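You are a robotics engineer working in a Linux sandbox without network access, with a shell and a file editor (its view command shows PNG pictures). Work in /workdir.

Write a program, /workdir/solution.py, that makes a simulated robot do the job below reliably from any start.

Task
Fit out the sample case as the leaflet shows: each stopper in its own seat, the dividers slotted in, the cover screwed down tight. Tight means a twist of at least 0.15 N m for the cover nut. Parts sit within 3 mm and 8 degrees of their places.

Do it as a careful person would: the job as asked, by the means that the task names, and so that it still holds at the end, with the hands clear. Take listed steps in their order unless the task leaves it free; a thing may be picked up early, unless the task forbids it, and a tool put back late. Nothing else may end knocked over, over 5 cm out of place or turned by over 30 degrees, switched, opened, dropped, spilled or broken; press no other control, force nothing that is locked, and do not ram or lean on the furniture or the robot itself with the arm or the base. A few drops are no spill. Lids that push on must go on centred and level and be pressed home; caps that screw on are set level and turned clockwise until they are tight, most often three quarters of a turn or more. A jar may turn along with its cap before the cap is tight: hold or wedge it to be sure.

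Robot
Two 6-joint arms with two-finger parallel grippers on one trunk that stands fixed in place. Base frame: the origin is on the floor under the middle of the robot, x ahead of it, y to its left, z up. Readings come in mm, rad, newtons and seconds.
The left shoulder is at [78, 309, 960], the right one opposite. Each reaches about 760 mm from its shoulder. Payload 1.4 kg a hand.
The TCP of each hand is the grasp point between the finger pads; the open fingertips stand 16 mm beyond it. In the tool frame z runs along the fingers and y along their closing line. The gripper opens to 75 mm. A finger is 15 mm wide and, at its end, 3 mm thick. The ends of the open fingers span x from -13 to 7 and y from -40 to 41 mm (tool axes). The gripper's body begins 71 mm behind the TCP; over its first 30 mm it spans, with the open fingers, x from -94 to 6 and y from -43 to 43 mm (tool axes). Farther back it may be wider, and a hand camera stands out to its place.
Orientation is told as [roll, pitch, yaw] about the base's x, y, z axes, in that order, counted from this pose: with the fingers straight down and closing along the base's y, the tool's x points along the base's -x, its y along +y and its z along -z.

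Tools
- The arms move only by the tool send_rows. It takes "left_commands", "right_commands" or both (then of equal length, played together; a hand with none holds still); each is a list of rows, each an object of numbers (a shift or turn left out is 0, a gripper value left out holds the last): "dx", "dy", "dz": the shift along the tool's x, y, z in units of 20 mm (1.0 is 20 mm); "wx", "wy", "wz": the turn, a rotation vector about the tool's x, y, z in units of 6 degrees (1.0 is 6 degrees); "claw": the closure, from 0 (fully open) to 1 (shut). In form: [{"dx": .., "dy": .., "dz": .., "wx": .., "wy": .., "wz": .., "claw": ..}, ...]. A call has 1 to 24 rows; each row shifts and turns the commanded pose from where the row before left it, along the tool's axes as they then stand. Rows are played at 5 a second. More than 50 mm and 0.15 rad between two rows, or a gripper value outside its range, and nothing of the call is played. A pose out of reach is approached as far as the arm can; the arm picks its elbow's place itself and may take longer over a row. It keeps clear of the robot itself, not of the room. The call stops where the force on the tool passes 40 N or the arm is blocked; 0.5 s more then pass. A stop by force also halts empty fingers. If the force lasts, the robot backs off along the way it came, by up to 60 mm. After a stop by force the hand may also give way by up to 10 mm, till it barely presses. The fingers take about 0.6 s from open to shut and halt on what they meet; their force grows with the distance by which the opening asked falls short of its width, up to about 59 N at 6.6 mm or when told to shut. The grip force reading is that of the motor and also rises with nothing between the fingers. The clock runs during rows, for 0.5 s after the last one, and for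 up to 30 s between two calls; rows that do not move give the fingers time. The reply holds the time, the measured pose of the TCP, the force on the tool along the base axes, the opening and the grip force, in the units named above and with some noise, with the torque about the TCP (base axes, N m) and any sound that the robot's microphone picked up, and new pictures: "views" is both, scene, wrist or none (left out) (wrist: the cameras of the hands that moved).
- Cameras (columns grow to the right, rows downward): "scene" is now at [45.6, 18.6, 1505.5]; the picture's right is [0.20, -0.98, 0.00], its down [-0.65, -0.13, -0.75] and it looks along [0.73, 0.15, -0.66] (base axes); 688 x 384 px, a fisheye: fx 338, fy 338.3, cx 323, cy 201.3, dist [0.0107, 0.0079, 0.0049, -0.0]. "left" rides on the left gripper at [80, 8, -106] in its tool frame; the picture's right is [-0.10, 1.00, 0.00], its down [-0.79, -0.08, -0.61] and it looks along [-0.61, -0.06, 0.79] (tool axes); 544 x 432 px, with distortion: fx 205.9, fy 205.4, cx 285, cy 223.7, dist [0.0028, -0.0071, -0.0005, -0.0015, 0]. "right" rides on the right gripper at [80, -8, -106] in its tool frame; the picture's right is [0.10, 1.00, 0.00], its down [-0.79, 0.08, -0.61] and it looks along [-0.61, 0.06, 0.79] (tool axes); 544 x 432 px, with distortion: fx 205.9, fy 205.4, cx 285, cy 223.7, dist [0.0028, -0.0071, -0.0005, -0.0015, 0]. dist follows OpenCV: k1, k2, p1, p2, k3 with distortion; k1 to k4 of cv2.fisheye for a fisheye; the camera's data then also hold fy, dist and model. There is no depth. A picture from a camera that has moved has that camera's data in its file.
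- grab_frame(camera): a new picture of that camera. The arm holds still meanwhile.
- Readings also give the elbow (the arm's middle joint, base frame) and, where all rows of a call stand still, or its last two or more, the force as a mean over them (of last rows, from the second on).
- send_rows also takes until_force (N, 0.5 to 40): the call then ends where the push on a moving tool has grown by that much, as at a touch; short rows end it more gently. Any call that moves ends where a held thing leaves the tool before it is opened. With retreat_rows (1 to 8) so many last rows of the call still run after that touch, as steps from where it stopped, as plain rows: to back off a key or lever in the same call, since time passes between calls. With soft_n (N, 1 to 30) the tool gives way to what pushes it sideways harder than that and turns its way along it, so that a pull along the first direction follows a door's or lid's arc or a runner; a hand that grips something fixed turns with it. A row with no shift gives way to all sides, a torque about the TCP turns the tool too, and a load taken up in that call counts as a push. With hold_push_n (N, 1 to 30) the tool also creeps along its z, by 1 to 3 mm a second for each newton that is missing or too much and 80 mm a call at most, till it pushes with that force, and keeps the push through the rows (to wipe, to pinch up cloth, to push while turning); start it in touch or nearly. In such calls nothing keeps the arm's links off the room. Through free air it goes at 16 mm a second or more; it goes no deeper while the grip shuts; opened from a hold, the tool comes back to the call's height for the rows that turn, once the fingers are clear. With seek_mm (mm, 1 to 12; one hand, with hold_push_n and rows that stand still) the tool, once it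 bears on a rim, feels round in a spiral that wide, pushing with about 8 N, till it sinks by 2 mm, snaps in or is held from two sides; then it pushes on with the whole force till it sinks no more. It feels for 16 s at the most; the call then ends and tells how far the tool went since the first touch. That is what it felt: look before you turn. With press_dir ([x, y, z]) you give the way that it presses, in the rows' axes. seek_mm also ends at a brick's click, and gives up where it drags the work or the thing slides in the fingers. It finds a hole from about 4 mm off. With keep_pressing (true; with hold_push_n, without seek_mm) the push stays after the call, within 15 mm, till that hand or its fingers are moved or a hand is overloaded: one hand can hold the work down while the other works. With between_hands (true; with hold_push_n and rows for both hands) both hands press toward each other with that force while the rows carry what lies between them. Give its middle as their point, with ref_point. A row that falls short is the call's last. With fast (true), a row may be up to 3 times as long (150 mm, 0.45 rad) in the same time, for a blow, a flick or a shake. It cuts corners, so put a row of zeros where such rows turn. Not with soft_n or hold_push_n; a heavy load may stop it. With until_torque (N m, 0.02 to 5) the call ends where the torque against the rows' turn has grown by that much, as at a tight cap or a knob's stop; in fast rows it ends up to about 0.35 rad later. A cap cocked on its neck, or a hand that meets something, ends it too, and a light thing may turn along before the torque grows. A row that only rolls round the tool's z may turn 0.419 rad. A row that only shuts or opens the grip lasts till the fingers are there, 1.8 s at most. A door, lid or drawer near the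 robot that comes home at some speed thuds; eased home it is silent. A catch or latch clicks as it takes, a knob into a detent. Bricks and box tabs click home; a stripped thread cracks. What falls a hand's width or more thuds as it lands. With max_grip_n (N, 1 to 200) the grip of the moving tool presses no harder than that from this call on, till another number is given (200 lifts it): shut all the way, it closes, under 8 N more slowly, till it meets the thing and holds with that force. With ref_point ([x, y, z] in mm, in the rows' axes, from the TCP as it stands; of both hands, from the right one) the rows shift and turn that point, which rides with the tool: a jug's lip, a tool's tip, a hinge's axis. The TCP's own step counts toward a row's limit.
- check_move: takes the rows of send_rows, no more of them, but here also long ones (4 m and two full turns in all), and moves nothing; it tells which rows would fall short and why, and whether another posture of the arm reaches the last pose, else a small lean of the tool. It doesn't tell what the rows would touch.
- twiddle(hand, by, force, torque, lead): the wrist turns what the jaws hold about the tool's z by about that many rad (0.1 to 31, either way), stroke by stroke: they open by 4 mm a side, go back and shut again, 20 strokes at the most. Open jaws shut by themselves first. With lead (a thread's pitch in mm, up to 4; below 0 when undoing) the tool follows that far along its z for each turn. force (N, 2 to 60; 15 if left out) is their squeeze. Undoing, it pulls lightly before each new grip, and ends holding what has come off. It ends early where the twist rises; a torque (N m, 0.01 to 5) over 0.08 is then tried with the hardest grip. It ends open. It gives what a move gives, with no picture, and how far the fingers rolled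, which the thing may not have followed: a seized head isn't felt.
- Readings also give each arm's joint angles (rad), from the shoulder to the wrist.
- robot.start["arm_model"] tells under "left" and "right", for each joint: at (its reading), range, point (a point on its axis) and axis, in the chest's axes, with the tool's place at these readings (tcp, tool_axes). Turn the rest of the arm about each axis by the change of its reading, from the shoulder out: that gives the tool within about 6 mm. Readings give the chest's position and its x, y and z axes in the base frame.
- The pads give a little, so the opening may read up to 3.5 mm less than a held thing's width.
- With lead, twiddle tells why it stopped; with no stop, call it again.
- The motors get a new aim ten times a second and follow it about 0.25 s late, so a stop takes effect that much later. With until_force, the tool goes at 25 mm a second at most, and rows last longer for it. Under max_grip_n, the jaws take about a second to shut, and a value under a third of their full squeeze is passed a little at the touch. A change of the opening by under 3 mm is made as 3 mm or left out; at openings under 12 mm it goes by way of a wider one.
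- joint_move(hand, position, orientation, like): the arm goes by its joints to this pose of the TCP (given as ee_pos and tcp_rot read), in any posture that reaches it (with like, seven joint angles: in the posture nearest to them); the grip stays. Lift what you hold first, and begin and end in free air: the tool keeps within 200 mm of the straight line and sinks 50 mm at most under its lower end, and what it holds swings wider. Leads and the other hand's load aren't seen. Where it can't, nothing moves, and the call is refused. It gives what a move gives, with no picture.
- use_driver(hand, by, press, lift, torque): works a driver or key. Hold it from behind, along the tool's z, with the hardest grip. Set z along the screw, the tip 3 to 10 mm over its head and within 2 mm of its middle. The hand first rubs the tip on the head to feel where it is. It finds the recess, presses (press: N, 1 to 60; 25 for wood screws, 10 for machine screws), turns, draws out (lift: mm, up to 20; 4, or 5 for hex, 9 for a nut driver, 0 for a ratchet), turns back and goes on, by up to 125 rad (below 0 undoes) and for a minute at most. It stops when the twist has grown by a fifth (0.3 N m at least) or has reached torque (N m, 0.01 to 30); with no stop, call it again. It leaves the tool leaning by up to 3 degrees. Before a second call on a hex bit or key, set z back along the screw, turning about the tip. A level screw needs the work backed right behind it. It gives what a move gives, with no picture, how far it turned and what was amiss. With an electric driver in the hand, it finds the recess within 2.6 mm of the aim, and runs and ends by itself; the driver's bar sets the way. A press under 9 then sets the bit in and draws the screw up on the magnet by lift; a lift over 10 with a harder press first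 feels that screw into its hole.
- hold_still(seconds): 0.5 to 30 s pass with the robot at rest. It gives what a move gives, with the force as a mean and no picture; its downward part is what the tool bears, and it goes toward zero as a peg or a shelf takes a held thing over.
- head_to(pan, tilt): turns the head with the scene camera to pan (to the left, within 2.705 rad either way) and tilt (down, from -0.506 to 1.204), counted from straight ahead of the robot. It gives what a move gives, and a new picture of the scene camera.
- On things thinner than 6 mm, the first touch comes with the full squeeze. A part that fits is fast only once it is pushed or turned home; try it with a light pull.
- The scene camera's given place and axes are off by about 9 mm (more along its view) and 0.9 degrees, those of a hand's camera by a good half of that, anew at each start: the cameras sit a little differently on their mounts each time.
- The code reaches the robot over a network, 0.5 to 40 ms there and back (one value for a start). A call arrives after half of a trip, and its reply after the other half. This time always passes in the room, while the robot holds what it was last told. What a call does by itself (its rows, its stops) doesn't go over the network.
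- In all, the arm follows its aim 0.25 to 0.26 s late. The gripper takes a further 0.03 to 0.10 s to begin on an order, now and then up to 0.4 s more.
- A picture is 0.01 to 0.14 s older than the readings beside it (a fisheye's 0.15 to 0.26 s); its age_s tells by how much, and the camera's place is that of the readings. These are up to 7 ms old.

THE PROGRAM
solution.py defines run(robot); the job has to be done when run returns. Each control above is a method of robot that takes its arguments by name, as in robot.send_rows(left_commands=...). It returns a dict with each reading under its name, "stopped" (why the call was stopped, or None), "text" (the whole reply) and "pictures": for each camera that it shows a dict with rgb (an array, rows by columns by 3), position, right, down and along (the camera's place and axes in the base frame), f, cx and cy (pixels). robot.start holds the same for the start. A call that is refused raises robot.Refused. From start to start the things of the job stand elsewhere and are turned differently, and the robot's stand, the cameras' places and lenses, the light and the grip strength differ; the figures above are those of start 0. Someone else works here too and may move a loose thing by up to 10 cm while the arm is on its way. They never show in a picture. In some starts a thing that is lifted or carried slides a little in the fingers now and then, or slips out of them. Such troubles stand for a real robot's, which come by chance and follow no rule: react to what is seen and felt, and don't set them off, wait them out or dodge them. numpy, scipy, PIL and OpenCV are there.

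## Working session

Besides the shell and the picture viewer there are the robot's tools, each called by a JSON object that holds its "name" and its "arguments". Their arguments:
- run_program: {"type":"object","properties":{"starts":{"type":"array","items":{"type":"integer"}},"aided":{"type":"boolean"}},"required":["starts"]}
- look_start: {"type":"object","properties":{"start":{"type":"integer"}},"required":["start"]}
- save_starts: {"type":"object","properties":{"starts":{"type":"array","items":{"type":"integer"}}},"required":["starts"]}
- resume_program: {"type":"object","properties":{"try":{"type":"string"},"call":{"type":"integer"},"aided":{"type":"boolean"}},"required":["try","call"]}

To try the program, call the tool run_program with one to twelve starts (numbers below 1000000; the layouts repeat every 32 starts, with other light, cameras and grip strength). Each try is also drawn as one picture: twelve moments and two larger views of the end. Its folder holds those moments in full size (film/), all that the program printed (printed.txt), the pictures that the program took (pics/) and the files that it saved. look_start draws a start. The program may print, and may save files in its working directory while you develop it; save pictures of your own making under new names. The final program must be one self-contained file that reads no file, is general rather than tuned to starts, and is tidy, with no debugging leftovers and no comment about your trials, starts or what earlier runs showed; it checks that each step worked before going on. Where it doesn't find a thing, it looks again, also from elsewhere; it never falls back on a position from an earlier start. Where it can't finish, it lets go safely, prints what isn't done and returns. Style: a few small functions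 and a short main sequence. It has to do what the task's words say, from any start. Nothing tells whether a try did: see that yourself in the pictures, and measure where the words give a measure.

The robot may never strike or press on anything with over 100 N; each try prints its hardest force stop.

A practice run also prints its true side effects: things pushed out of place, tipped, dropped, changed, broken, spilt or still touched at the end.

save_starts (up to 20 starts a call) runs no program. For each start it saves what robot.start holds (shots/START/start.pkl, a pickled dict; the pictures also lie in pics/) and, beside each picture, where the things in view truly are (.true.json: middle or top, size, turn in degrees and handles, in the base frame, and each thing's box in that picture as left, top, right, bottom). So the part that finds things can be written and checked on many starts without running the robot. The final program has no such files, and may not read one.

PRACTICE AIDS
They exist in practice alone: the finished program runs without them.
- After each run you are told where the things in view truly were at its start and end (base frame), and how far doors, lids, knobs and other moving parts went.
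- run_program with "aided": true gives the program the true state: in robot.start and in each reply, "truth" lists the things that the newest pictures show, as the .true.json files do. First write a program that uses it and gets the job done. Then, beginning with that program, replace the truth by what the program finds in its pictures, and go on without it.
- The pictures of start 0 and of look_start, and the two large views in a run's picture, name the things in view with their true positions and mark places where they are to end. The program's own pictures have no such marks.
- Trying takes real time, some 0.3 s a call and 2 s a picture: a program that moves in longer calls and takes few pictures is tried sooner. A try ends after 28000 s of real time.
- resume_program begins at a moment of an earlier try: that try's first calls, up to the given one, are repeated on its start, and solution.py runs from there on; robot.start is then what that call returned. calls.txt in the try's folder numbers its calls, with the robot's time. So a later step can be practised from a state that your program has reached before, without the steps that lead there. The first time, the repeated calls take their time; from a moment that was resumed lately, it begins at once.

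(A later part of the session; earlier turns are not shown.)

```bash
cd /workdir && cat src/50_bench.py
```

```text
# ---------------------------------------------------------------- knowing where things are

FAIR, GOOD, FINE = 0.42, 0.55, 0.74                 # how well an outline matches
SWAY = spread((0, 0, 1.5), (0.3, 0.3, 0))           # how far a calibrated hand may be off in height and tilt
STEADY = np.zeros(6)
IN_CLIPS = spread((0.1, 2, 0), (0, 2, 0))           # how a divider sits in its rack


class Bench:
    """The robot, and what it knows of the things on the table."""

    def __init__(self, robot):
        self.robot, self.left, self.right = robot, Arm(robot, "left"), Arm(robot, "right")
        self.arms = self.left, self.right
        self.table, self.tray, self.cover = make_table(), make_tray(), make_cover()
        self.long_rack = make_rack("long rack", (18, 70), 60, (0,))
        self.short_rack = make_rack("short rack", (72, 55), 45, RACK_PLACES)
        self.stoppers = [t.on(self.tray, t.home) for t in make_stoppers()]
        self.case = make_case(self.stoppers)
        self.long_divider = make_long_divider().on(self.long_rack, flat(0, 0, BOARD), IN_CLIPS)
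        self.short_dividers = [make_short_divider().on(self.short_rack, flat(x, 0, BOARD), IN_CLIPS) for x in RACK_PLACES]
        self.studs = [make_stud().on(self.case, flat(x, y, WALL)) for x, y in STUDS]
        self.nuts = [make_nut() for _ in STUDS]
        self.small_things = self.stoppers + self.nuts
        self.things, self.sights, self.scene_pose = [], [], None

    def group(self, thing):
        return [t for t in self.things if t.rides(thing)]

    def in_view(self, arm):
        return self.things + [self.left.hand, self.right.hand] if arm else self.things

    def other(self, arm):
        return self.left if arm is self.right else self.right

    def held(self, arm):
        return next((t for t in self.things if t.base is arm.hand), None)

    def holder(self, thing):
        return next((arm for arm in self.arms if thing.base is arm.hand), None)

    def scene(self):
        for arm in self.arms:
            arm.rest(440 if self.held(arm) else 300)
        return View(self.robot.grab_frame(camera="scene")["pictures"]["scene"], self.scene_pose)

    def align(self, view, arm, loose, wanted=None, sway=SWAY, starts=(None,), widths=(1, 3), good=GOOD):
        """Fits the loose things to the picture, from several starts and ever more widely until it matches well.
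        Keeps the best fit and tells its match, if that is good enough."""
        things = self.in_view(arm)
        wanted = wanted or [t for t in self.things if any(map(t.rides, loose))]
        state = lambda: (view.pose, [(t.local, t.seen, t.match) for t in things])

        def restore(camera, rest):
            view.pose = camera
            for thing, own in zip(things, rest):
                thing.local, thing.seen, thing.match = own

        before = state()
        best, kept = good, None
        for start, width in product(starts, widths):
            restore(*before)
            if start is not None:
                next(iter(loose)).at(start)
            match = fit(view, things, {t: s * width for t, s in loose.items()}, wanted, arm and arm.hand, sway)
            show(view, things, wanted, match)  # DEV
            if match > best:
                best, kept = match, state()
            if match > max(FINE, good):
                break
        if best < 0.62: restore(*before); dump(self, view, arm, loose, wanted, sway)  # DEV
        restore(*kept or before)
        if arm:
            arm.drift = arm.pose @ inv(arm.true(arm.q)) @ arm.drift
        return best if kept else 0

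    def search(self, view, arm, thing, centre, half, yaws, z=TABLE, sway=SWAY, good=GOOD):
        """Looks for a thing in an area of a picture."""
        found = spot(view, self.in_view(arm), thing, centre, half, turns(yaws), z, count=3)
        log("  spot", thing.name, np.array([gain for gain, _ in found]))  # DEV
        return self.align(view, arm, {thing: thing.doubt(4)}, sway=sway, starts=[pose for _, pose in found], good=good)

    def close_views(self, place):
        """Pictures of a place from above, each with the free arm that took it."""
        for arm in sorted(self.arms, key=lambda arm: norm(place[:2] - arm.base[:2])):
            pose = arm.raised(arm.over(np.array([*place[:2], TABLE + 120]), 10), 0)
            if not self.held(arm) and arm.room(pose) > 0:
                self.other(arm).rest()
                arm.jaws(75)
                arm.travel(pose)
                yield arm.view(), arm

    def find(self, thing, centre, half, yaws, scene):
        """Looks for a thing on the table: from the head, and if need be from the hands."""
        for view, arm in chain([(scene, None)], self.close_views(np.array(centre))):
            if self.search(view, arm, thing, centre, half, yaws, sway=SWAY * bool(arm), good=GOOD if arm else 0.5):
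                return
        raise Trouble(f"the {thing.name} isn't to be seen")

    def ground(self, point):
        """The height of what a small thing at that place would stand on."""
        under = [t for t in (self.case, self.tray) if np.all(np.abs(put(inv(t.pose), point)[:2]) < t.corners[:, :2].max(0))]
        return TABLE + BOARD * len(under)

    def find_small(self, thing, scene):
        """Looks closely for a stopper or a nut: wherever the head sees its like, and where it was."""
        last = thing.on(None).place.copy()
        hints = spot(scene, self.things, thing, (570, 0), (230, 590), thing.stances, TABLE + 4, count=4)
        hints = sorted(((gain - norm(T[:3, 3] - last) / 2000, *T[:3, 3]) for gain, T in hints), reverse=True)
        log("  hints", *np.array(hints)[:, :3])  # DEV
        thing.astray = True
        for place in np.insert(np.array(hints)[:, 1:], 1, last, 0):
            for view, arm in self.close_views(place):
                for gain, pose in spot(view, self.in_view(arm), thing, place, 70, thing.stances, self.ground(place), count=2):
                    thing.at(moved(pose, (self.ground(pose[:3, 3]) - self.ground(place)) * UP))
                    log("  gain", gain, thing.place, thing.pose[2, 2])  # DEV
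                    if gain > 0.02 and self.align(view, arm, {thing: thing.doubt(4)}, sway=STEADY, good=0.65) and thing.seen > 15:
                        return
        thing.at(flat(*last))
        raise Trouble(f"the {thing.name} isn't to be seen")

    def look_again(self, *things):
        """Finds things anew, which may have been moved or dropped."""
        scene = self.scene()
        for thing in things:
            if thing in self.small_things and thing.base not in self.studs:
                self.find_small(thing, scene)
            elif not thing.base:
                self.find(thing, thing.place, 130, thing.yaw + np.arange(-45, 46, 5), scene)
            log("  again", thing.name, thing.place, thing.yaw)  # DEV

    def observe_held(self, arm, thing, view=None):
        """Corrects a thing's place in the fingers, where it can slide and tip between the pads."""
        across = np.abs(thing.local[1, :3])
        slip = spread(1.2 - across, 0.3 + across * min(60 / np.abs(thing.corners).max(), 2))
        slip[5] *= not thing.round
        return self.align(view or arm.view(), arm, {thing: slip}, sway=STEADY, widths=(1, 3, 8), good=FAIR)

    def observe_across(self, helper, plate):
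        """Corrects a held divider's place within its own plane, as the other hand sees it against the case."""
        view = helper.view()
        self.align(view, helper, {}, self.group(self.case), spread(2, 0.4), good=FAIR)
        return self.align(view, helper, {plate: spread((0, 1.5, 1.5), (1.2, 0, 0))}, sway=STEADY, good=FAIR)

    def observe(self, arm, thing, mm=2.0, view=None):
        """Corrects a thing's place, as this arm sees it now, along with what it rides on. Tells by how much."""
        view, before, whole = view or arm.view(), thing.place.copy(), thing.base or thing
        seen = self.align(view, arm, {whole: whole.doubt(mm)}, good=0.2)
        if seen < GOOD and whole not in self.small_things:
            around = whole.place, 40, whole.yaw + np.arange(-12, 13, 4)
            seen = self.search(view, arm, whole, *around, good=seen + 0.05) or seen
        plays = {t: t.play for t in self.group(whole) if t.play is not None}
        if plays:
            seen = self.align(view, arm, {whole: whole.doubt(1.5)} | plays, good=FAIR)
        elif seen and thing is not whole:
            seen = self.align(view, arm, {thing: thing.doubt(1)}, sway=STEADY)
        if seen < (GOOD if thing in self.small_things else FAIR):
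            raise Trouble(f"the {thing.name} isn't where it was")
        return norm(thing.place - before)

    def gap(self, T, opening, beside):
        """How near the hand in that pose comes to the things beside one."""
        points = put(T, hand_points(round(opening)))
        return min(t.gap(points) for t in self.things if t is not beside)

    def ease(self, arm, T, opening, beside):
        """How much room a hand pose leaves the joints, and the fingers among the other things."""
        room = min(arm.room(T), arm.room(moved(T, 30 * UP)))
        return room - 99 if room < 0.03 else min(20 * room, 7) + min(self.gap(T, opening, beside), 5)

    def roomiest(self, arm, poses, opening, beside):
        return max(poses, key=lambda T: self.ease(arm, T, opening, beside))

    def calibrate(self):
        """Looks at the case from many sides to learn where the hands and their cameras truly are."""
        self.sights = []
        for arm in self.arms:
            arm.jaws(40)
            eyes = []
            for x, y, z, lean, roll in POSTS:
                arm.travel(arm.over(self.case.place + [x, -y * arm.sign, z], lean, roll))
                view, case = arm.view(), self.case.pose
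                sway = spread((0, 0, 8), (2, 2, 0)) / (1 + len(eyes)) ** 0.5
                if self.search(view, arm, self.case, self.case.place, 50, self.case.yaw + np.arange(-9, 10, 3), sway=sway):
                    sight, held = inv(self.case.pose) @ view.pose, arm.pose
                    fit(view, self.in_view(arm), {arm.hand: spread(6 / (1 + len(eyes)), 0.4)})
                    if arm.hand.match > GOOD:
                        eye = inv(arm.pose) @ view.pose
                        eyes.append(np.r_[eye[:3, 3], angle(eye)])
                        arm.eye = twist(np.median(eyes, 0))
                    self.sights.append((arm, arm.q + arm.backlash, sight))
                    self.case.at(case)
                    scatter = self.adjust()
            if len(eyes) < 3 or scatter > 2:
                raise Trouble(f"the {arm.side} hand's camera doesn't see the case and the fingers steadily")
            log(arm.side, "eyes", len(eyes), np.std(eyes, 0) * [1, 1, 1, 57, 57, 57])  # DEV
            arm.rest()

    def adjust(self):
        """Sets the joint offsets and the case's place so that they explain all sights of the case. Tells how well."""
        start = self.case.pose

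        def misses(x):
            self.case.at(start @ flat(20 * x[0], 20 * x[1], 0, 3 * x[2]))
            for arm, own in zip(self.arms, x[3:].reshape(2, 12)):
                arm.offsets, arm.tip, arm.drift = own[:6] * 0.025, twist(own[6:] * spread(1.5, 0.4)), np.eye(4)
            errors = [inv(arm.true(q - arm.backlash)) @ self.case.pose @ sight @ inv(arm.eye) for arm, q, sight in self.sights]
            errors = np.array([np.r_[E[:3, 3], 250 * angle(E)] for E in errors]).ravel()
            return np.r_[errors / (1 + (errors / 4) ** 2) ** 0.25, x]

        left = misses(least_squares(misses, np.zeros(27), ftol=1e-4).x)[:-27]
        if len(self.sights) % 8 == 0: log("  adjust", left.reshape(-1, 6).std(0), left.std(), self.case.place, self.case.yaw)  # DEV
        return left.std()

    def survey(self):
        """Finds the case, calibrates all three cameras on it, and then finds the rest."""
        self.things, self.scene_pose = [self.table, self.case, *self.studs], None
        self.robot.head_to(pan=0, tilt=0.9)
        self.find(self.case, (585, 0), 160, range(-30, 31, 3), self.scene())
        self.calibrate()
        view, case = self.scene(), self.case.pose
        if not self.search(view, None, self.case, self.case.place, 50, self.case.yaw + np.arange(-6, 7, 3), sway=STEADY):
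            raise Trouble("the case isn't to be seen")
        view.pose = case @ inv(self.case.pose) @ view.pose
        self.case.at(case)
        self.align(view, None, {}, [self.case], spread(8, (0.7, 0.7, 1)))
        self.scene_pose = view.pose
        for things, *area in [([self.tray, *self.stoppers], (505, -345), 140, range(-40, 41, 4)),
                              ([self.short_rack, *self.short_dividers], (715, -310), 140, range(-60, 61, 6)),
                              ([self.long_rack, self.long_divider], (725, -20), (120, 180), range(-30, 31, 3)),
                              ([self.cover], (625, 315), 150, range(50, 131, 5)),
                              *(([nut], (470, 0), (110, 240), [0]) for nut in self.nuts)]:
            self.things += things
            self.find(things[0], *area, view)
        self.nuts.sort(key=lambda nut: -nut.place[1])
        self.case.home, self.cover.home = self.case.pose, self.cover.pose


POSTS = [(-60, 130, 170, 20, 0), (-20, 90, 125, 28, 0), (-30, 120, 120, 14, 95), (-40, 50, 115, 22, -95),
         (-140, 60, 120, 0, 0), (-120, 130, 115, 0, -60), (-10, 0, 115, 38, 30), (-110, -50, 120, 20, -30)]
```

```bash
cd /workdir && sed -n 1,420p src/60_steps.py
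```

```text
# ---------------------------------------------------------------- taking, carrying and setting down

TIPS = np.array([[0, -12, 12.0], [0, 12, 12]])


def upright(thing):
    return flat(*thing.place, thing.yaw)


def take(bench, arm, thing, grip, force, spare=14, width=None):
    """Grips a thing; the grip is the hand's pose in the thing's upright frame."""
    goal, width = lambda: upright(thing) @ grip, width or thing.width
    arm.jaws(width + spare)
    for _ in range(4):
        arm.travel(arm.lifted(goal(), 35))
        if bench.observe(arm, thing, 3) < 10:
            break
    arm.glide(arm.lifted(goal(), 8))
    for _ in range(3):
        if bench.observe(arm, thing) > 8:
            raise Trouble(f"the {thing.name} is being moved")
        if arm.landing(goal(), TIPS, [1])[1] < 1.5 and abs(arm.height(goal(), TIPS)) < 1.6:
            break
        arm.poise(goal(), TIPS, 1.0, tilt=2)
    arm.jaws(0, force)
    arm.relax()
    log(" gripped", arm.opening, (inv(goal()) @ arm.pose)[:3, 3])  # DEV
    if not max(width - 4.5, 2) < arm.opening < width + 2:
        raise Trouble(f"the fingers didn't get the {thing.name}")
    if thing.play is not None:      # the pads set a divider upright and square
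        pivot, across = frame(arm.pose[:3, 3]), arm.pose[:3, 1] * np.sign(arm.pose[:3, 1] @ thing.pose[:3, 0])
        thing.at(pivot @ frame(R=turn(np.cross(thing.pose[:3, 0], across))) @ inv(pivot) @ thing.pose)
    thing.at(moved(thing.pose, -(inv(arm.pose) @ thing.pose)[1, 3] * arm.pose[:3, 1]))
    if thing.play is None:
        bench.align(arm.view(), arm, {thing: thing.doubt(1)}, sway=STEADY)
    thing.on(arm.hand).astray = False


def let_go(arm, thing, base, spare=12):
    arm.relax()
    arm.jaws(arm.opening + spare)
    thing.on(base)


def round_grips(arm, thing, height, leans):
    """Grips from all sides for a thing that is round about z, with the fingertips at that height."""
    toward = heading(thing.place - arm.base)
    return [tips_at(thing.place + height * UP, toward + side, lean)
            for side in (0, 20, -20, 40, -40, 60, -60, 80, -80) for lean in leans]


def bare_table(bench, view, area):
    return (likeness(view, bench.things, area)[..., 0] > 0.45) & (view.colours(bench.things, area) == 0)


def bare_place(bench, arm):
    """A bare place at the arm's side of the table, where it reaches straight down."""
    area = grid((450, -420 * arm.sign), (120, 200), 4, TABLE)
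    bare = np.pad(np.uint8(bare_table(bench, bench.scene(), area)), 1)
    room = 4 * cv2.distanceTransform(bare, cv2.DIST_L2, 5)[1:-1, 1:-1]
    worth = np.minimum(room, 50) - 0.3 * np.maximum(norm(area - arm.base, axis=2) - 500, 0) - 0.01 * np.abs(area[..., 1])
    log(" bare", room.ravel()[worth.argmax()], area.reshape(-1, 3)[worth.argmax()])  # DEV
    return frame(area.reshape(-1, 3)[worth.argmax()])


def set_down(bench, arm, place, tilt=np.eye(4)):
    """Sets down what the hand holds, turned as is handiest."""
    thing = bench.held(arm)
    poses = [place @ T @ tilt @ inv(thing.local) for T in turns(range(0, 360, 10 if thing.round else 180))]
    goal = bench.roomiest(arm, poses, arm.opening + 14, thing)
    arm.travel(moved(goal, 12 * UP))
    arm.lower(goal, TIPS, 2)
    let_go(arm, thing, None)
    thing.at(flat(*thing.place[:2], place[2, 3], thing.yaw))
    arm.glide(arm.lifted(arm.pose, 25), step=5)


def carry(bench, arm, thing, *poses, **options):
    """Moves a held thing through poses in the case."""
    arm.glide(*(bench.case.pose @ T @ inv(thing.local) for T in poses), **options)


def bring(bench, arm, thing, pose, clear=CLEAR):
    """Brings a held thing to a pose over the case, and looks at the case from there."""
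    for _ in range(3):
        arm.travel(bench.case.pose @ pose @ inv(thing.local), clear)
        if bench.observe(arm, bench.case, 3) < 15:
            return


def heights(thing, marks):
    """How high above the case's floor the marks on a thing are."""
    return put(thing.pose, marks)[:, 2] - TABLE - FLOOR


def aim(bench, arm, thing, goal, marks, within, look=True, helper=None):
    """Poises a held thing over a pose in the case, so that lowering lands its marks there."""
    for first in (True, False, False, False):
        view, before = arm.view(), thing.local
        seen = bench.observe_held(arm, thing, view)
        if look:
            bench.observe(arm, bench.case, 1, view)
        if helper and (first or not seen):
            seen += bench.observe_across(helper, thing)
        if not seen or norm((thing.local - before)[:3, 3]) > (25 if helper else 7):
            raise Trouble(f"the {thing.name} has slid in the fingers")
        hand, points = bench.case.pose @ goal @ inv(thing.local), put(thing.local, marks)
        if arm.landing(hand, points, [1])[1] < within and 2 < arm.height(hand, points) < 9:
            break
        arm.poise(hand, points, 0.7 * within, 6)
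    return hand, points


def enter(bench, arm, thing, seat, marks, depth, within, rest=0.0, look=True):
    """Lowers a held thing straight into its seat, down to the height where it is to be let go."""
    for shift in 2 * within * np.array([(0, 0), (0, 1), (0, -1), (1, 0), (-1, 0), (1, 1), (-1, -1), (1, -1), (-1, 1)]):
        carry(bench, arm, thing, moved(seat, (*shift, depth + 10)))
        height = arm.lower(*aim(bench, arm, thing, moved(seat, (*shift, depth)), marks, within, look), 6)
        log(" entered", height)  # DEV
        if height < -1:
            carry(bench, arm, thing, moved(seat, (rest - 2) * UP), step=5)
            log(" seated", (inv(bench.case.pose @ seat) @ thing.pose)[:3, 3])  # DEV
            if thing.place[2] - TABLE - seat[2, 3] < rest + min(2.5, depth / 2):
                return
    raise Trouble(f"the {thing.name} doesn't go into its place")


def tipped(toe, height, ahead, tip, aside=0.0):
    """A shift up and toward the toe, with a tip about the toe that raises the heel, and a swing of the heel (mm)."""
    way, length = toe / norm(toe), 2 * norm(toe)
    return frame(toe + height * UP + ahead * way, turn((tip * np.cross(UP, way) + aside * UP) / length)) @ frame(-toe)


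# ---------------------------------------------------------------- bringing the case within reach, and back

def take_nut(bench, arm, nut):
    take(bench, arm, nut, inv(nut.pose) @ bench.roomiest(arm, round_grips(arm, nut, 3, range(0, 45, 4)), 42, nut), 15, 17)


def park_nut(bench, nut):
    """Sets a nut aside, at the side of the arm that is to screw it on."""
    arm = bench.arms[bench.nuts.index(nut) // 2]
    place = bare_place(bench, arm)
    take_nut(bench, arm, nut)
    set_down(bench, arm, place)


def shove_case(bench, goal, touch):
    """Slides the case with both fingertips on its front wall; touch is their x in the case's frame."""
    arm, case = bench.right, bench.case
    hook, off = tips_at((touch, 0, 20), 0, 30), 14 * np.sign(touch + 73)
    arm.jaws(75)
    for _ in range(3):
        arm.travel(case.pose @ moved(hook, (off, 0, 50)))
        if bench.observe(arm, case, 3) < 10:
            break
    arm.glide(case.pose @ moved(hook, (off, 0, 0)))
    target = goal
    for _ in range(3):
        arm.glide(target @ hook, step=8)
        pushed = arm.pose @ inv(hook)
        case.at(flat(*pushed[:2, 3], TABLE, heading(pushed[:3, 0])))
        bench.observe(arm, case, 5)
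        log("case", case.place, case.yaw, arm.reply["right_contact_force"])  # DEV
        if abs(case.place[0] - goal[0, 3]) < 6:
            break
        target = moved(target, (goal[0, 3] - case.place[0], 0, 0))
    arm.glide(case.pose @ moved(hook, (off, 0, 0)), case.pose @ moved(hook, (off, 0, 60)))
    if abs(case.place[0] - goal[0, 3]) > 15:
        raise Trouble("the case doesn't slide")


def draw_case(bench):
    """Draws the case to where both hands reach its studs straight down, between the tray and the cover."""
    area = grid((400, 0), (120, 160), 4, TABLE)
    edge = area[(bare_table(bench, bench.scene(), area).mean(1) > 0.5).argmax(), 0, 0]
    right, left = (put(t.pose, t.corners)[:, 1] for t in (bench.tray, bench.cover))
    log("edge", edge, right.max(), left.min())  # DEV
    bench.working_place = flat(np.clip(edge + 50, 432, 446), np.clip((right.max() + left.min()) / 2, -8, 8), TABLE)
    shove_case(bench, bench.working_place, -49.5)


def return_case(bench):
    bench.left.rest()
    shove_case(bench, moved(bench.case.home, (-22, 0, 0)), -90)
    bench.right.rest()


# ---------------------------------------------------------------- the stoppers

def plan_grip(bench, stopper):
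    """An arm and a grip that leave room both where the stopper is and at its seat, or None."""
    sides = range(-80, 81, 20) if stopper.round else [0, 180]
    stopper.at(stopper.pose @ flat(0, 0, 0, -stopper.yaw * stopper.round))
    options = []
    for arm, lean in product(bench.arms, range(4, 37, 4)):
        grips = [tips_at((0, 0, stopper.hold), side, lean) for side in sides]
        pick, place = (np.array([bench.ease(arm, T @ G, stopper.width + spare, stopper) for G in grips]) - 0.01 * np.abs(sides)
                       for T, spare in ((upright(stopper), 14), (bench.case.pose @ stopper.seat, 8)))
        options.append((pick.max() + place.max() - 0.12 * lean, arm, grips[pick.argmax()]))
    worth, arm, grip = max(options, key=lambda option: option[0])
    log(stopper.name, arm.side, worth, grip[:3, 2], arm.reply["t"])  # DEV
    return (arm, grip) if worth > 0 and bench.gap(upright(stopper) @ grip, stopper.width + 14, stopper) > 0.5 else None


def odd_grips(stopper):
    """Hand poses for a stopper that lies on its side, across it or by its ends, each with the width that it meets."""
    along, length = stopper.pose[:3, :3] @ stopper.axis, np.ptp(stopper.corners @ stopper.axis)
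    middle, shank = (put(stopper.pose, p) for p in ((stopper.corners.min(0) + stopper.corners.max(0)) / 2, stopper.bodies[-1].middle))
    for side, lean in product((0, 180), range(-38, 43, 8)):
        yield tips_at(middle - 4 * UP, heading(along) + side + 90, lean), length
        for share in (0,) if stopper.round else (0, -0.3, 0.3):
            yield tool(shank + share * length * along, heading(along) + side, lean) @ frame((0, 0, -12)), stopper.width


def set_straight(bench, stopper):
    """Puts a stopper that has fallen over or lies awkwardly back on the tray. If it can't be stood up in one go, it is laid down turned."""
    home, foot, options = bench.tray.pose @ stopper.home, stopper.corners[:, 0].max(), []
    grips = odd_grips(stopper) if abs(stopper.pose[2, :3] @ stopper.axis) < 0.7 else \
        [(tips_at(stopper.place + stopper.hold * UP, side, lean), stopper.width) for side in range(0, 360, 15) for lean in range(0, 45, 8)]
    for (hand, width), arm in product(grips, bench.arms):
        pick, grip = bench.ease(arm, hand, width + 10, stopper), inv(stopper.pose) @ hand
        if pick > 0 and bench.gap(hand, width + 10, stopper) > -1.5:
            tilts = [frame(foot * np.sin(abs(tip)) * UP, turn(tip * grip[:3, 1])) for tip in (0, 0.2, -0.2, 0.36, -0.36)]
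            for tilt, cost in zip(tilts + stopper.stances[1:2], (0, 2, 2, 4, 4, 12)):
                rests = [home @ T @ tilt for T in turns(range(0, 360, 30 if stopper.round else 180))]
                place = max(bench.ease(arm, T @ grip, width + 14, stopper) for T in rests)
                options.append((pick + place - cost, arm, hand, width, tilt))
    worth, arm, hand, width, tilt = max(options, key=lambda option: option[0], default=[0] * 5)
    if worth <= 0:
        raise Trouble(f"there is no way to grip the {stopper.name}")
    log("straighten", arm.side, worth, hand[:3, 2], width, np.degrees(angle(tilt)))  # DEV
    bench.other(arm).rest()
    take(bench, arm, stopper, inv(upright(stopper)) @ hand, 10, 10, width)
    set_down(bench, arm, home, tilt)
    bench.look_again(stopper)


def take_stopper(bench, stopper):
    for _ in range(4):
        if stopper.pose[2, 2] > 0.7 and (way := plan_grip(bench, stopper)):
            bench.other(way[0]).rest()
            return take(bench, way[0], stopper, way[1], 10)
        set_straight(bench, stopper)
    raise Trouble(f"the {stopper.name} can't be set straight")


def edge_into_ring(bench, arm, stopper, seat):
    """Sets the stopper's edge into the ring, draws it against the ring's wall and lays it level."""
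    radius = stopper.corners[:, 0].max()
    toes, tip = [put(flat(0, 0, 0, yaw), (radius, 0, 0)) for yaw in range(0, 360, 30)], 0.32 * radius
    hand = lambda toe: bench.case.pose @ seat @ tipped(toe, 0, 0, tip) @ inv(stopper.local)
    toe = max(toes, key=lambda toe: bench.ease(arm, hand(toe), stopper.width, stopper) + 0.05 * (hand(toe) @ arm.eye)[2, 3])
    for _ in range(4):
        carry(bench, arm, stopper, seat @ tipped(toe, RING + 10, -2.5, tip))
        arm.lower(*aim(bench, arm, stopper, seat @ tipped(toe, RING, -2.5, tip), [toe], 1.0), 4)
        carry(bench, arm, stopper, seat @ tipped(toe, 0, 3, tip), step=1.5, push=1)
        log(" drawn", (inv(bench.case.pose @ seat) @ stopper.pose)[:3, 3], heights(stopper, [toe]))  # DEV
        for aside in (0, 3, -3):
            carry(bench, arm, stopper, seat @ frame(np.cross(UP, toe) * aside / radius) @ tipped(toe, -2, 2, 0), step=5, push=1)
            log(" level", (inv(bench.case.pose @ seat) @ stopper.pose)[:3, 3])  # DEV
            if heights(stopper, [(0, 0, 0)])[0] < 1.5:
                return arm.press(3, stopper.place)
    raise Trouble(f"the {stopper.name} doesn't go into its ring")


def in_seat(bench, arm, stopper):
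    """Looks from above whether the stopper sits in its seat."""
    arm.travel(arm.over(put(bench.case.pose, stopper.seat[:3, 3]) + [15, 0, 85], 5), TABLE + 85)
    view = arm.view()
    bench.observe(arm, bench.case, view=view)
    stopper.on(bench.case, stopper.seat)
    seen = bench.align(view, arm, {stopper: stopper.doubt(1.5)}, sway=STEADY)
    log(" placed", seen, stopper.match, (inv(stopper.seat) @ stopper.local)[:3, 3])  # DEV
    return seen and norm((inv(stopper.seat) @ stopper.local)[:3, 3]) < (1.6 if stopper.round else 3)


def put_stopper(bench, stopper):
    take_stopper(bench, stopper)
    arm = bench.holder(stopper)
    seats = [stopper.seat @ flat(0, 0, 0, yaw) for yaw in range(0, 360, 10 if stopper.round else 180)]
    hand = lambda seat: bench.case.pose @ seat @ inv(stopper.local)
    seat = max(seats, key=lambda T: bench.ease(arm, hand(T), stopper.width + 8, stopper) - 0.01 * abs(heading(-hand(T)[:3, 0])))
    bring(bench, arm, stopper, moved(seat, 45 * UP))
    if stopper.round:
        edge_into_ring(bench, arm, stopper, seat)
    else:
        enter(bench, arm, stopper, seat, [(x, 0, 0) for x in (-20, 20)], BOX, 0.8, max(BOX - stopper.hold, 0))
    let_go(arm, stopper, bench.case, 8)
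    arm.glide(moved(arm.pose, 25 * UP), step=5)
    if not in_seat(bench, arm, stopper):
        raise Trouble(f"the {stopper.name} isn't in its seat")


# ---------------------------------------------------------------- the dividers
# A divider can only be gripped squarely if its plane passes near the shoulder, so its rack is turned for that.
# Its heel is the end at the hand, its toe the other one.

def face(arm, plate):
    """Makes the divider's nearer end its heel. Tells which way along its x leads away from the arm."""
    plate.local = plate.local @ flat(0, 0, 0, 180 * (put(inv(plate.pose), arm.base)[1] > 0))
    return -np.sign(put(inv(plate.pose), arm.base)[0])


def square_grip(arm, plate, pose, margin=0.2):
    """A grip near the heel of a divider in that pose, or None. Its clips let it tilt a little toward the arm."""
    away = -np.sign(put(inv(pose), arm.base)[0])
    grips = (frame(R=turn((0, -away * tilt, 0))) @ tips_at((0, -plate.hold, 24), 90, lean)
             for tilt in (0, 0.06) for lean in range(30, 45, 2))
    return next((G for G in grips if arm.room(pose @ G) > margin), None)


def astride(bench, arm, plate, grip, opening):
    """Lowers the open fingers to both sides of a divider."""
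    arm.jaws(opening)
    arm.travel(arm.lifted(upright(plate) @ grip, 28))
    if bench.observe(arm, plate) > 25:
        raise Trouble(f"the {plate.name} is being moved")
    arm.poise(upright(plate) @ grip, TIPS, 2, 22, tilt=3)
    arm.lower(upright(plate) @ grip, TIPS)


def swung(pose, yaw):
    """The long rack, or its divider, turned about the point that stays when its heel is moved."""
    return pose @ flat(0, 40, 0, yaw) @ flat(0, -40, 0)


def plan_hook(bench, arm, plate):
    """How to draw the long divider within reach with one pad behind its top edge: cost, grip, opening and shift."""
    away, pose = face(arm, plate), upright(plate)
    swing = next((yaw for yaw in range(50) if square_grip(arm, plate, swung(pose, -away * yaw)) is not None), 50)
    shift = put(swung(pose, -away * min(swing + 3, 20)), (0, -130, 0)) - put(pose, (0, -130, 0))
    wedge = lambda slant, lean, _: np.degrees(np.arctan(np.tan(np.radians(lean)) * np.sin(np.radians(slant))))
    others = [t for t in bench.things if t is not plate]
    for (slant, lean, roll), opening in product(sorted(product(range(15, 80, 5), range(36, 61, 3), range(15, 76, 15)),
                                                       key=lambda way: max(wedge(*way), 30) + 0.1 * way[2]), (30, 42)):
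        grip = tool((5 * away, -130, 37), 90 - away * slant, lean, away * roll) \
            @ frame((-5.5, away * opening / 2, 12 / np.cos(np.radians(lean)) - 16))
        if arm.room(pose @ grip) > 0.06:
            points = put(pose @ grip, hand_points(opening))
            if min(t.gap(np.vstack([points, points + shift])) for t in others) > 7 \
                    and plate.gap(points) > 0 and plate.gap(points + 6 * away * pose[:3, 0]) > 1:
                return wedge(slant, lean, roll) + 2 * swing, grip, opening, shift - 5 * away * pose[:3, 0]
    return np.inf, None, 0, None


def draw_long_rack(bench, arm):
    """Draws one end of the long divider toward the robot, until a hand can take it."""
    plate = bench.long_divider
    for _ in range(6):
        away = face(arm, plate)
        arm.jaws(75)
        arm.travel(arm.over(put(plate.pose, (-60 * away, -60, 85)), 25))
        bench.observe(arm, plate, 6)
        plate.base.home = plate.base.pose if plate.base.home is None else plate.base.home
        log(" rack", plate.base.place, plate.base.yaw, plate.local[:3, 3], np.degrees(angle(plate.local)))  # DEV
        if square_grip(arm, plate, upright(plate)) is not None:
            return
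        cost, grip, opening, shift = plan_hook(bench, arm, plate)
        if grip is None:
            break
        log("hook", arm.side, cost, grip[:3, 2], opening, shift)  # DEV
        astride(bench, arm, plate, grip, opening)
        arm.glide(moved(arm.pose, shift), step=3, push=0.5)
        rack = inv(upright(plate)) @ plate.base.pose
        plate.base.at(swung(upright(plate), -away * np.degrees((norm(shift) - 5) / 170)) @ rack)
        arm.glide(arm.lifted(arm.pose, 35), step=6)
    raise Trouble("the long divider stays out of reach")


def turn_back(bench, rack):
    """Pushes on a clip of an empty rack until the rack is turned about as it was."""
    arm, home = min(bench.arms, key=lambda arm: norm(put(rack.pose, rack.clips) - arm.base, axis=1).min()), rack.home
    bench.other(arm).rest()
    tips = lambda clip, way, mm: arm.over(put(rack.pose, clip + mm * way + 11 * UP), 30, 70, ahead=16)
    for _ in range(5):
        off = heading((inv(rack.pose) @ home)[:3, 0])
        log(" off home", off, rack.place - home[:3, 3])  # DEV
        if abs(off) < 20:
            return
        lever = lambda clip, way: np.sign(off) * np.cross(clip, way)[2]
        pushes = [push for push in product(rack.clips, np.vstack([np.eye(3)[:2], -np.eye(3)[:2]])) if lever(*push) > 50]
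        clip, way = min(pushes, key=lambda push: norm(put(rack.pose, push[0]) - arm.base) + push[0] @ push[1])
        swing, behind = min(abs(off) - 11, 15), (rack.corners[:, :2] ** 2).sum(1).max() / lever(clip, way)
        arm.jaws(10)
        arm.travel(arm.lifted(tips(clip, way, -28), 25))
        bench.observe(arm, rack, 3)
        arm.poise(tips(clip, way, -28), TIPS, 3, 15, tilt=4)
        arm.lower(tips(clip, way, -28), TIPS)
        back, goal = arm.lifted(tips(clip, way, -24), 45), tips(clip, way, np.radians(swing) * (behind + lever(clip, way)) - 13)
        arm.glide(goal, step=4)
        pivot = frame(np.sign(off) * behind * np.cross(UP, way))
        rack.at(rack.pose @ pivot @ flat(0, 0, 0, np.sign(off) * swing) @ inv(pivot))
        arm.glide(back)
        bench.observe(arm, rack, 6)
    raise Trouble(f"the {rack.name} stays turned")


def drag_rack(bench, arm, plate, goal):
    """Slides the short rack toward a pose, by one of its dividers. The jaws first turn it square to them."""
    rack, away = plate.base, face(arm, plate)
    forks = ((tips_at((0, -plate.hold, 25), 90 - away * slant, lean), slant) for slant in range(0, 60, 2) for lean in (34, 40, 46))
    grip, slant = next((G, slant) for G, slant in forks if arm.room(upright(plate) @ G) > 0.08 or slant == 58)
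    log("fork", slant, rack.place, rack.yaw)  # DEV
    astride(bench, arm, plate, moved(grip, (6 * away * np.sin(np.radians(slant)), 0, 0)),
            20 * np.tan(np.radians(slant)) + 18 / np.cos(np.radians(slant)))
    pivot = frame(put(plate.pose, (0, -plate.hold, 0)))
    arm.jaws(0, 30)
    rack.at(pivot @ flat(0, 0, 0, -away * slant) @ inv(pivot) @ rack.pose)
    bench.observe(arm, plate, 5)
    log(" turned", rack.place, rack.yaw, arm.opening, np.degrees(angle(plate.local)))  # DEV
    hold = inv(rack.pose) @ arm.pose
    way = [rack.pose] + list(takewhile(lambda T: arm.room(T @ hold) > 0.05, (between(rack.pose, goal, k / 20) for k in range(1, 21))))
    arm.glide(way[-1] @ hold, step=5)
    rack.at(way[-1])
    arm.relax()
    arm.jaws(20)
    arm.glide(arm.lifted(arm.pose, 30))
```

```bash
cd /workdir && sed -n 421,720p src/60_steps.py
```

```text
    bench.observe(arm, plate, 4)
    log(" dragged", len(way), rack.place, rack.yaw, goal[:3, 3], heading(goal[:3, 0]))  # DEV


def handy_place(bench, arm, rack, plates):
    """The nearest pose of the rack, clear of the other things, in which all its dividers are within reach."""
    away, others = face(arm, plates[0]), [t for t in bench.things[1:] if not t.rides(rack)]
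    outline = grid((0, 0), (72, 72), 8, 4).reshape(-1, 3)
    moves = sorted(product(range(0, 80, 4), range(-50, 1, 10), range(-30, 31, 10)), key=lambda m: m[0] + 0.6 * np.hypot(*m[1:]))
    for swing, x, y in moves:
        pose = moved(rack.pose @ flat(0, 0, 0, -away * swing), (x, y, 0))
        if all(square_grip(arm, p, moved(pose, (10, 0, 0)) @ p.local) is not None for p in plates[::-1]) \
                and min(t.gap(put(pose, outline)) for t in others) > 2:
            return pose
    raise Trouble("there is no room to turn the short rack")


def slot_in(bench, arm, plate, seat, helper):
    """Sets the divider's toe into its slot, pushes it to the slot's back and sweeps the heel into the other slot."""
    toe, heel = ends = np.array([[0, plate.half, 0], [0, -plate.half, 0]])
    depth = WALL - FLOOR
    pose = lambda sunk, ahead, tip: seat @ tipped(toe, depth - sunk, ahead, tip)
    sunk = lambda: depth - heights(plate, ends)
    ahead = lambda: put(inv(bench.case.pose @ seat), plate.place)[1]
    state = lambda tag: log(" " + tag, *(put(inv(bench.case.pose @ seat) @ plate.pose, ends) - ends - depth * UP).round(1))  # DEV

    def sweep(goal, pivot, done, push=0.0):
        for aside in (0, 4, -4, 7, -7, 0):
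            if done():
                return True
            carry(bench, arm, plate, goal @ tipped(pivot, 0, 0, 0, aside), step=2.5, push=push)
            state("s")  # DEV
        return done()

    def seen_sunk():
        bench.observe(arm, bench.case)
        bench.observe_across(helper, plate)
        state("SEEN"); log(" ", bench.case.place[:2].round(1))  # DEV
        return sunk().min()

    for _ in range(8):
        log("try", arm.reply["t"])  # DEV
        carry(bench, arm, plate, pose(-9, -1.5, 10))
        arm.lower(*aim(bench, arm, plate, pose(0.5, -1.5, 10), ends, 1.0, helper=helper), 4.5)
        state("low")  # DEV
        if sweep(pose(6, -4, 10), heel, lambda: sunk()[0] > 3) \
                and (log(" A") or sweep(pose(5, 3, 10), heel, lambda: ahead() > -0.7)) \
                and (log(" B") or sweep(pose(8, 3, 6), toe, lambda: sunk()[1] > 3.5, 1.2)) and seen_sunk() > 2.5:
            carry(bench, arm, plate, pose(14, 0, 0), pose(depth + 2, 0, 0), step=4)
            if seen_sunk() > depth - 4:
                return
    raise Trouble(f"the {plate.name} doesn't go into its slots")


def level(bench, arm, plate):
    """Presses the lower edge of a divider that has tipped in the fingers on the table, or on the empty tray."""
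    ground = bench.case.pose @ flat(128, 0, 0, 90 - 90 * arm.sign) if plate is bench.long_divider \
        else flat(*bench.tray.place + BOARD * UP, -90)
    plate.local = inv(plate.grip)
    arm.travel(ground @ frame((0, 40, 120)) @ plate.grip, HIGH_UP)
    arm.glide(ground @ frame((0, 0, 4)) @ plate.grip, step=6)
    arm.press(6, put(plate.pose, (0, -plate.hold, 0)))
    plate.at(flat(*plate.place[:2], ground[2, 3], plate.yaw))
    arm.glide(moved(arm.pose, 30 * UP))
    log(" levelled", bench.observe_held(arm, plate))  # DEV


def put_divider(bench, arm, plate, seat):
    helper = bench.other(arm)
    if not bench.holder(plate):
        plate.grip = square_grip(arm, plate, upright(plate), 0.15)
        if plate.grip is None:
            raise Trouble(f"the {plate.name} is out of reach")
        log(plate.name, arm.side, plate.grip[:3, 2], arm.reply["t"])  # DEV
        take(bench, arm, plate, plate.grip, 200)
        arm.glide(arm.lifted(arm.pose, 20), step=4)
    away = -np.sign(put(inv(bench.case.pose @ seat), helper.base)[0])
    arm.travel(arm.raised(bench.case.pose @ seat @ inv(plate.local), HIGH_UP), HIGH_UP)
    if not bench.observe_held(arm, plate):
        level(bench, arm, plate)
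    helper.jaws(75)
    helper.travel(bench.case.pose @ seat @ tool(((0.85 * plate.half - 240) * away, plate.half / 2 - 40, 92), 90 - 78 * away, 28))
    bring(bench, arm, plate, moved(seat, 60 * UP))
    slot_in(bench, arm, plate, seat, helper)
    let_go(arm, plate, bench.case, 8)
    plate.local = seat
    arm.glide(moved(arm.pose, 25 * UP), step=5)


def put_long_divider(bench, plate):
    arm = bench.holder(plate)
    if not arm:
        arm = min(bench.arms, key=lambda arm: plan_hook(bench, arm, plate)[0])
        bench.other(arm).rest()
        draw_long_rack(bench, arm)
    put_divider(bench, arm, plate, flat(0, 0, FLOOR, 90 - 90 * arm.sign))


def put_short_divider(bench, plate):
    """The farthest one is taken first, and the rack is slid back by the last one."""
    arm, rack = bench.right, bench.short_rack
    bench.left.rest()
    if not bench.holder(plate):
        plates = [p for p in bench.short_dividers if p.base is rack]
        for each in plates:
            face(arm, each)
        rack.home = rack.pose if rack.home is None else rack.home
        if len(plates) == 1:
            drag_rack(bench, arm, plate, rack.home)
        for _ in range(3):
            if square_grip(arm, plate, upright(plate), 0.15) is None:
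                drag_rack(bench, arm, plates[0], handy_place(bench, arm, rack, plates))
    put_divider(bench, arm, plate, flat(0, SLOTS[::-1][bench.short_dividers.index(plate)], FLOOR, -90))


# ---------------------------------------------------------------- the cover and its nuts

def put_cover(bench, cover):
    """The cover hides the case from the hand that holds it, so the case is sighted beforehand."""
    arm, case = bench.left, bench.case
    bench.right.rest()
    grips = [tips_at((0, 0, 7), -90, lean) for lean in range(10, 46, 3)]
    grip = max(grips, key=lambda G: min(arm.room(moved(T @ G, 40 * UP)) for T in (cover.pose, case.pose @ cover.seat)))
    arm.jaws(40)
    arm.travel(moved(case.pose @ cover.seat @ grip, 20 * UP))
    bench.observe(arm, case, 3)
    bench.observe(arm, case, 1)
    drift = arm.drift
    log("cover", grip[:3, 2], arm.reply["t"])  # DEV
    take(bench, arm, cover, grip, 45, 24)
    arm.travel(moved(case.pose @ cover.seat @ inv(cover.local), 45 * UP))
    arm.drift = drift
    enter(bench, arm, cover, cover.seat, [(x, y, 0) for x, y in STUDS], STUD_TOP - WALL, 1.2, look=False)
    arm.glide(bench.working_place @ inv(case.pose) @ arm.pose, step=4, push=2)
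    case.at(upright(cover) @ inv(cover.seat) @ frame((TABLE + WALL - cover.place[2]) * UP))
    let_go(arm, cover, case)
    cover.bodies, cover.local = make_cover("haze").bodies, cover.seat
    arm.travel(arm.over(case.place + [-60, 60, 110], 15))
    view = arm.view()
    bench.align(view, arm, {case: case.doubt(3)}, [case, *bench.studs], good=FAIR)
    bench.align(view, arm, {cover: spread((1, 1, 3), 0.5)}, sway=STEADY, good=FAIR)
    log(" cover on", cover.match, cover.local[:3, 3], case.place, case.yaw)  # DEV
    if norm((cover.local - cover.seat)[:3, 3]) > 6:
        raise Trouble("the cover doesn't lie on the case")
    cover.local = cover.seat


def azimuth(arm, nut):
    """How far the upright hand is turned, counted from the line between the shoulder and the nut."""
    return (heading(-arm.pose[:3, 0]) - heading(nut.place - arm.base) + 180) % 360 - 180


def set_nut_on(bench, arm, nut, stud):
    take_nut(bench, arm, nut)
    yaw = heading(stud.place - arm.base) - heading(-arm.pose[:3, 0]) + nut.yaw - bench.case.yaw
    seat = flat(*stud.local[:2, 3], STUD_TOP - 4, yaw)
    bring(bench, arm, nut, moved(seat, 30 * UP))
    enter(bench, arm, nut, seat, [(0, 0, 0)], 4, 0.7)
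    nut.on(stud, flat(0, 0, STUD_TOP - WALL - 4.5))


def twist_nut(arm, nut, degrees, step, torque):
    """Turns the gripped nut clockwise. Tells whether it went all the way without that much torque."""
    grip, turns = inv(nut.pose) @ arm.pose, np.linspace(0, -degrees, int(degrees / step) + 2)[1:]
    start, free = azimuth(arm, nut), False
    with suppress(Trouble):
        arm.follow(np.array([arm.solve(nut.pose @ flat(0, 0, 0, yaw) @ grip) for yaw in turns]), push=2, until_torque=torque)
        free = True
    nut.local[2, 3] = max(nut.local[2, 3] - PITCH * (start - azimuth(arm, nut)) / 360, SHEET)
    log(" t%.0f:%.2f" % (start - azimuth(arm, nut), arm.reply[arm.side + "_moment"][2]), "" if free else "stop")  # DEV
    return free


def grip_nut(bench, arm, nut, side, force):
    """Opens, swings back over the nut, and grips it anew."""
    hand = lambda side, height: tips_at(nut.place + height * UP, heading(nut.place - arm.base) + side, 0)
    arm.relax()
    arm.jaws(48)
    if norm(arm.pose[:3, 3] - nut.place) > 50:
        arm.travel(hand(0, 25))
    sides = np.linspace(azimuth(arm, nut), side, int(abs(side - azimuth(arm, nut)) / 7.9) + 2)
    arm.follow(np.array([arm.solve(hand(s, 12)) for s in sides] + [arm.solve(hand(side, height)) for height in (8, 4)]))
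    if not bench.align(arm.view(), arm, {bench.case: on_table(2, 0)}, [nut], STEADY):
        raise Trouble("the nut isn't on its stud")
    arm.poise(hand(side, 3.5), TIPS, 2.2, tilt=2)
    arm.jaws(0, force)
    arm.relax()
    if abs(arm.opening - nut.width + 1) > 3:
        raise Trouble("the fingers didn't get the nut")


def tighten(bench, arm, nut, friction):
    """Turns a snug nut on by small steps. Tells whether the twist has risen well above what is asked for."""
    grip_nut(bench, arm, nut, 50, 200)
    for degrees in (13, 3, 3, 3, 3, 3, 4, 4, 4, 4):
        if not twist_nut(arm, nut, degrees, 2, 0.3) or arm.reply[arm.side + "_moment"][2] - friction > TIGHT + 0.09:
            return True
    return arm.reply[arm.side + "_moment"][2] - friction > TIGHT + 0.03


def screw_nut(bench, nut):
    """Runs a nut down its stud with a light grip, stroke by stroke, and tightens it with a hard one."""
    arm, stud = bench.arms[bench.nuts.index(nut) // 2], bench.studs[bench.nuts.index(nut)]
    bench.other(arm).rest()
    log("nut", arm.side, arm.reply["t"])  # DEV
    if nut.base is stud:
        grip_nut(bench, arm, nut, 102, 15)
    else:
        set_nut_on(bench, arm, nut, stud)
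    frictions = [0.06]
    for _ in range(20):
        if twist_nut(arm, nut, azimuth(arm, nut) + 102, 7.9, 0.06):
            frictions.append(arm.reply[arm.side + "_moment"][2])
        elif tighten(bench, arm, nut, np.median(frictions)):
            let_go(arm, nut, stud, 22)
            nut.local[2, 3] = SHEET
            return arm.glide(moved(arm.pose, 30 * UP))
        grip_nut(bench, arm, nut, 102, 15)
    raise Trouble("the nut doesn't get tight")


# ---------------------------------------------------------------- the job

def free_hands(bench):
    """Notes what has fallen out of the fingers, and sets down what they hold, unless it is a divider."""
    for arm in bench.arms:
        arm.read(bench.robot.hold_still(seconds=0.5))
        thing = bench.held(arm)
        if thing and arm.opening < thing.width / 2:
            print(f"The {thing.name} has fallen out of the fingers.")
            thing.on(None).at(flat(*thing.place[:2], TABLE, thing.yaw))
        if not bench.held(arm):
            arm.jaws(arm.opening + 12)
        elif thing in bench.small_things:
            place = bare_place(bench, arm) if thing in bench.nuts else bench.tray.pose @ thing.home
            arm.rest(440)
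            bench.observe_held(arm, thing)
            set_down(bench, arm, place)
        elif thing is bench.cover:
            set_down(bench, arm, thing.home)


def insist(bench, step, *things):
    """Does a step; after trouble it finds the things anew and starts the step again."""
    for tries_left in range(4, -1, -1):
        try:
            if tries_left < 4:
                free_hands(bench)
                if step is not Bench.survey:
                    bench.look_again(bench.case, *{t.base for t in things} & {bench.tray, bench.long_rack, bench.short_rack}, *things)
            return step(bench, *things)
        except (Trouble, bench.robot.Refused) as why:
            print(f"Trouble: {why}.")
            log("TROUBLE", why, max(arm.reply["t"] for arm in bench.arms)); trouble(bench)  # DEV
            if not tries_left:
                raise


def leave_safely(bench):
    with suppress(Trouble, bench.robot.Refused):
        free_hands(bench)
        for arm in filter(bench.held, bench.arms):
            set_down(bench, arm, bare_place(bench, arm))
        for arm in bench.arms:
            arm.rest()


def plan(bench):
    """The steps, each with its name and what it handles."""
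    yield from (("a nut set aside", park_nut, nut) for nut in bench.nuts)
    yield "the case drawn near", draw_case
    yield from ((f"the {stopper.name} seated", put_stopper, stopper) for stopper in bench.stoppers)
    yield "the long divider slotted in", put_long_divider, bench.long_divider
    yield "the long rack turned back", turn_back, bench.long_rack
    yield from (("a short divider slotted in", put_short_divider, plate) for plate in bench.short_dividers[::-1])
    yield "the short rack turned back", turn_back, bench.short_rack
    yield "the cover laid on", put_cover, bench.cover
    yield from (("a nut screwed tight", screw_nut, nut) for nut in bench.nuts)
    yield "the case pushed back", return_case


def run(robot):
    bench = Bench(robot)
    steps = list(plan(bench))
    try:
        insist(bench, Bench.survey)
        steps = list(plan(bench))
        while steps:
            insist(bench, *steps[0][1:])
            steps.pop(0)
        print("The case is fitted out and its cover is screwed down.")
    except (Trouble, robot.Refused):
        leave_safely(bench)
        print("Not done:", "; ".join(name for name, *_ in steps))
```

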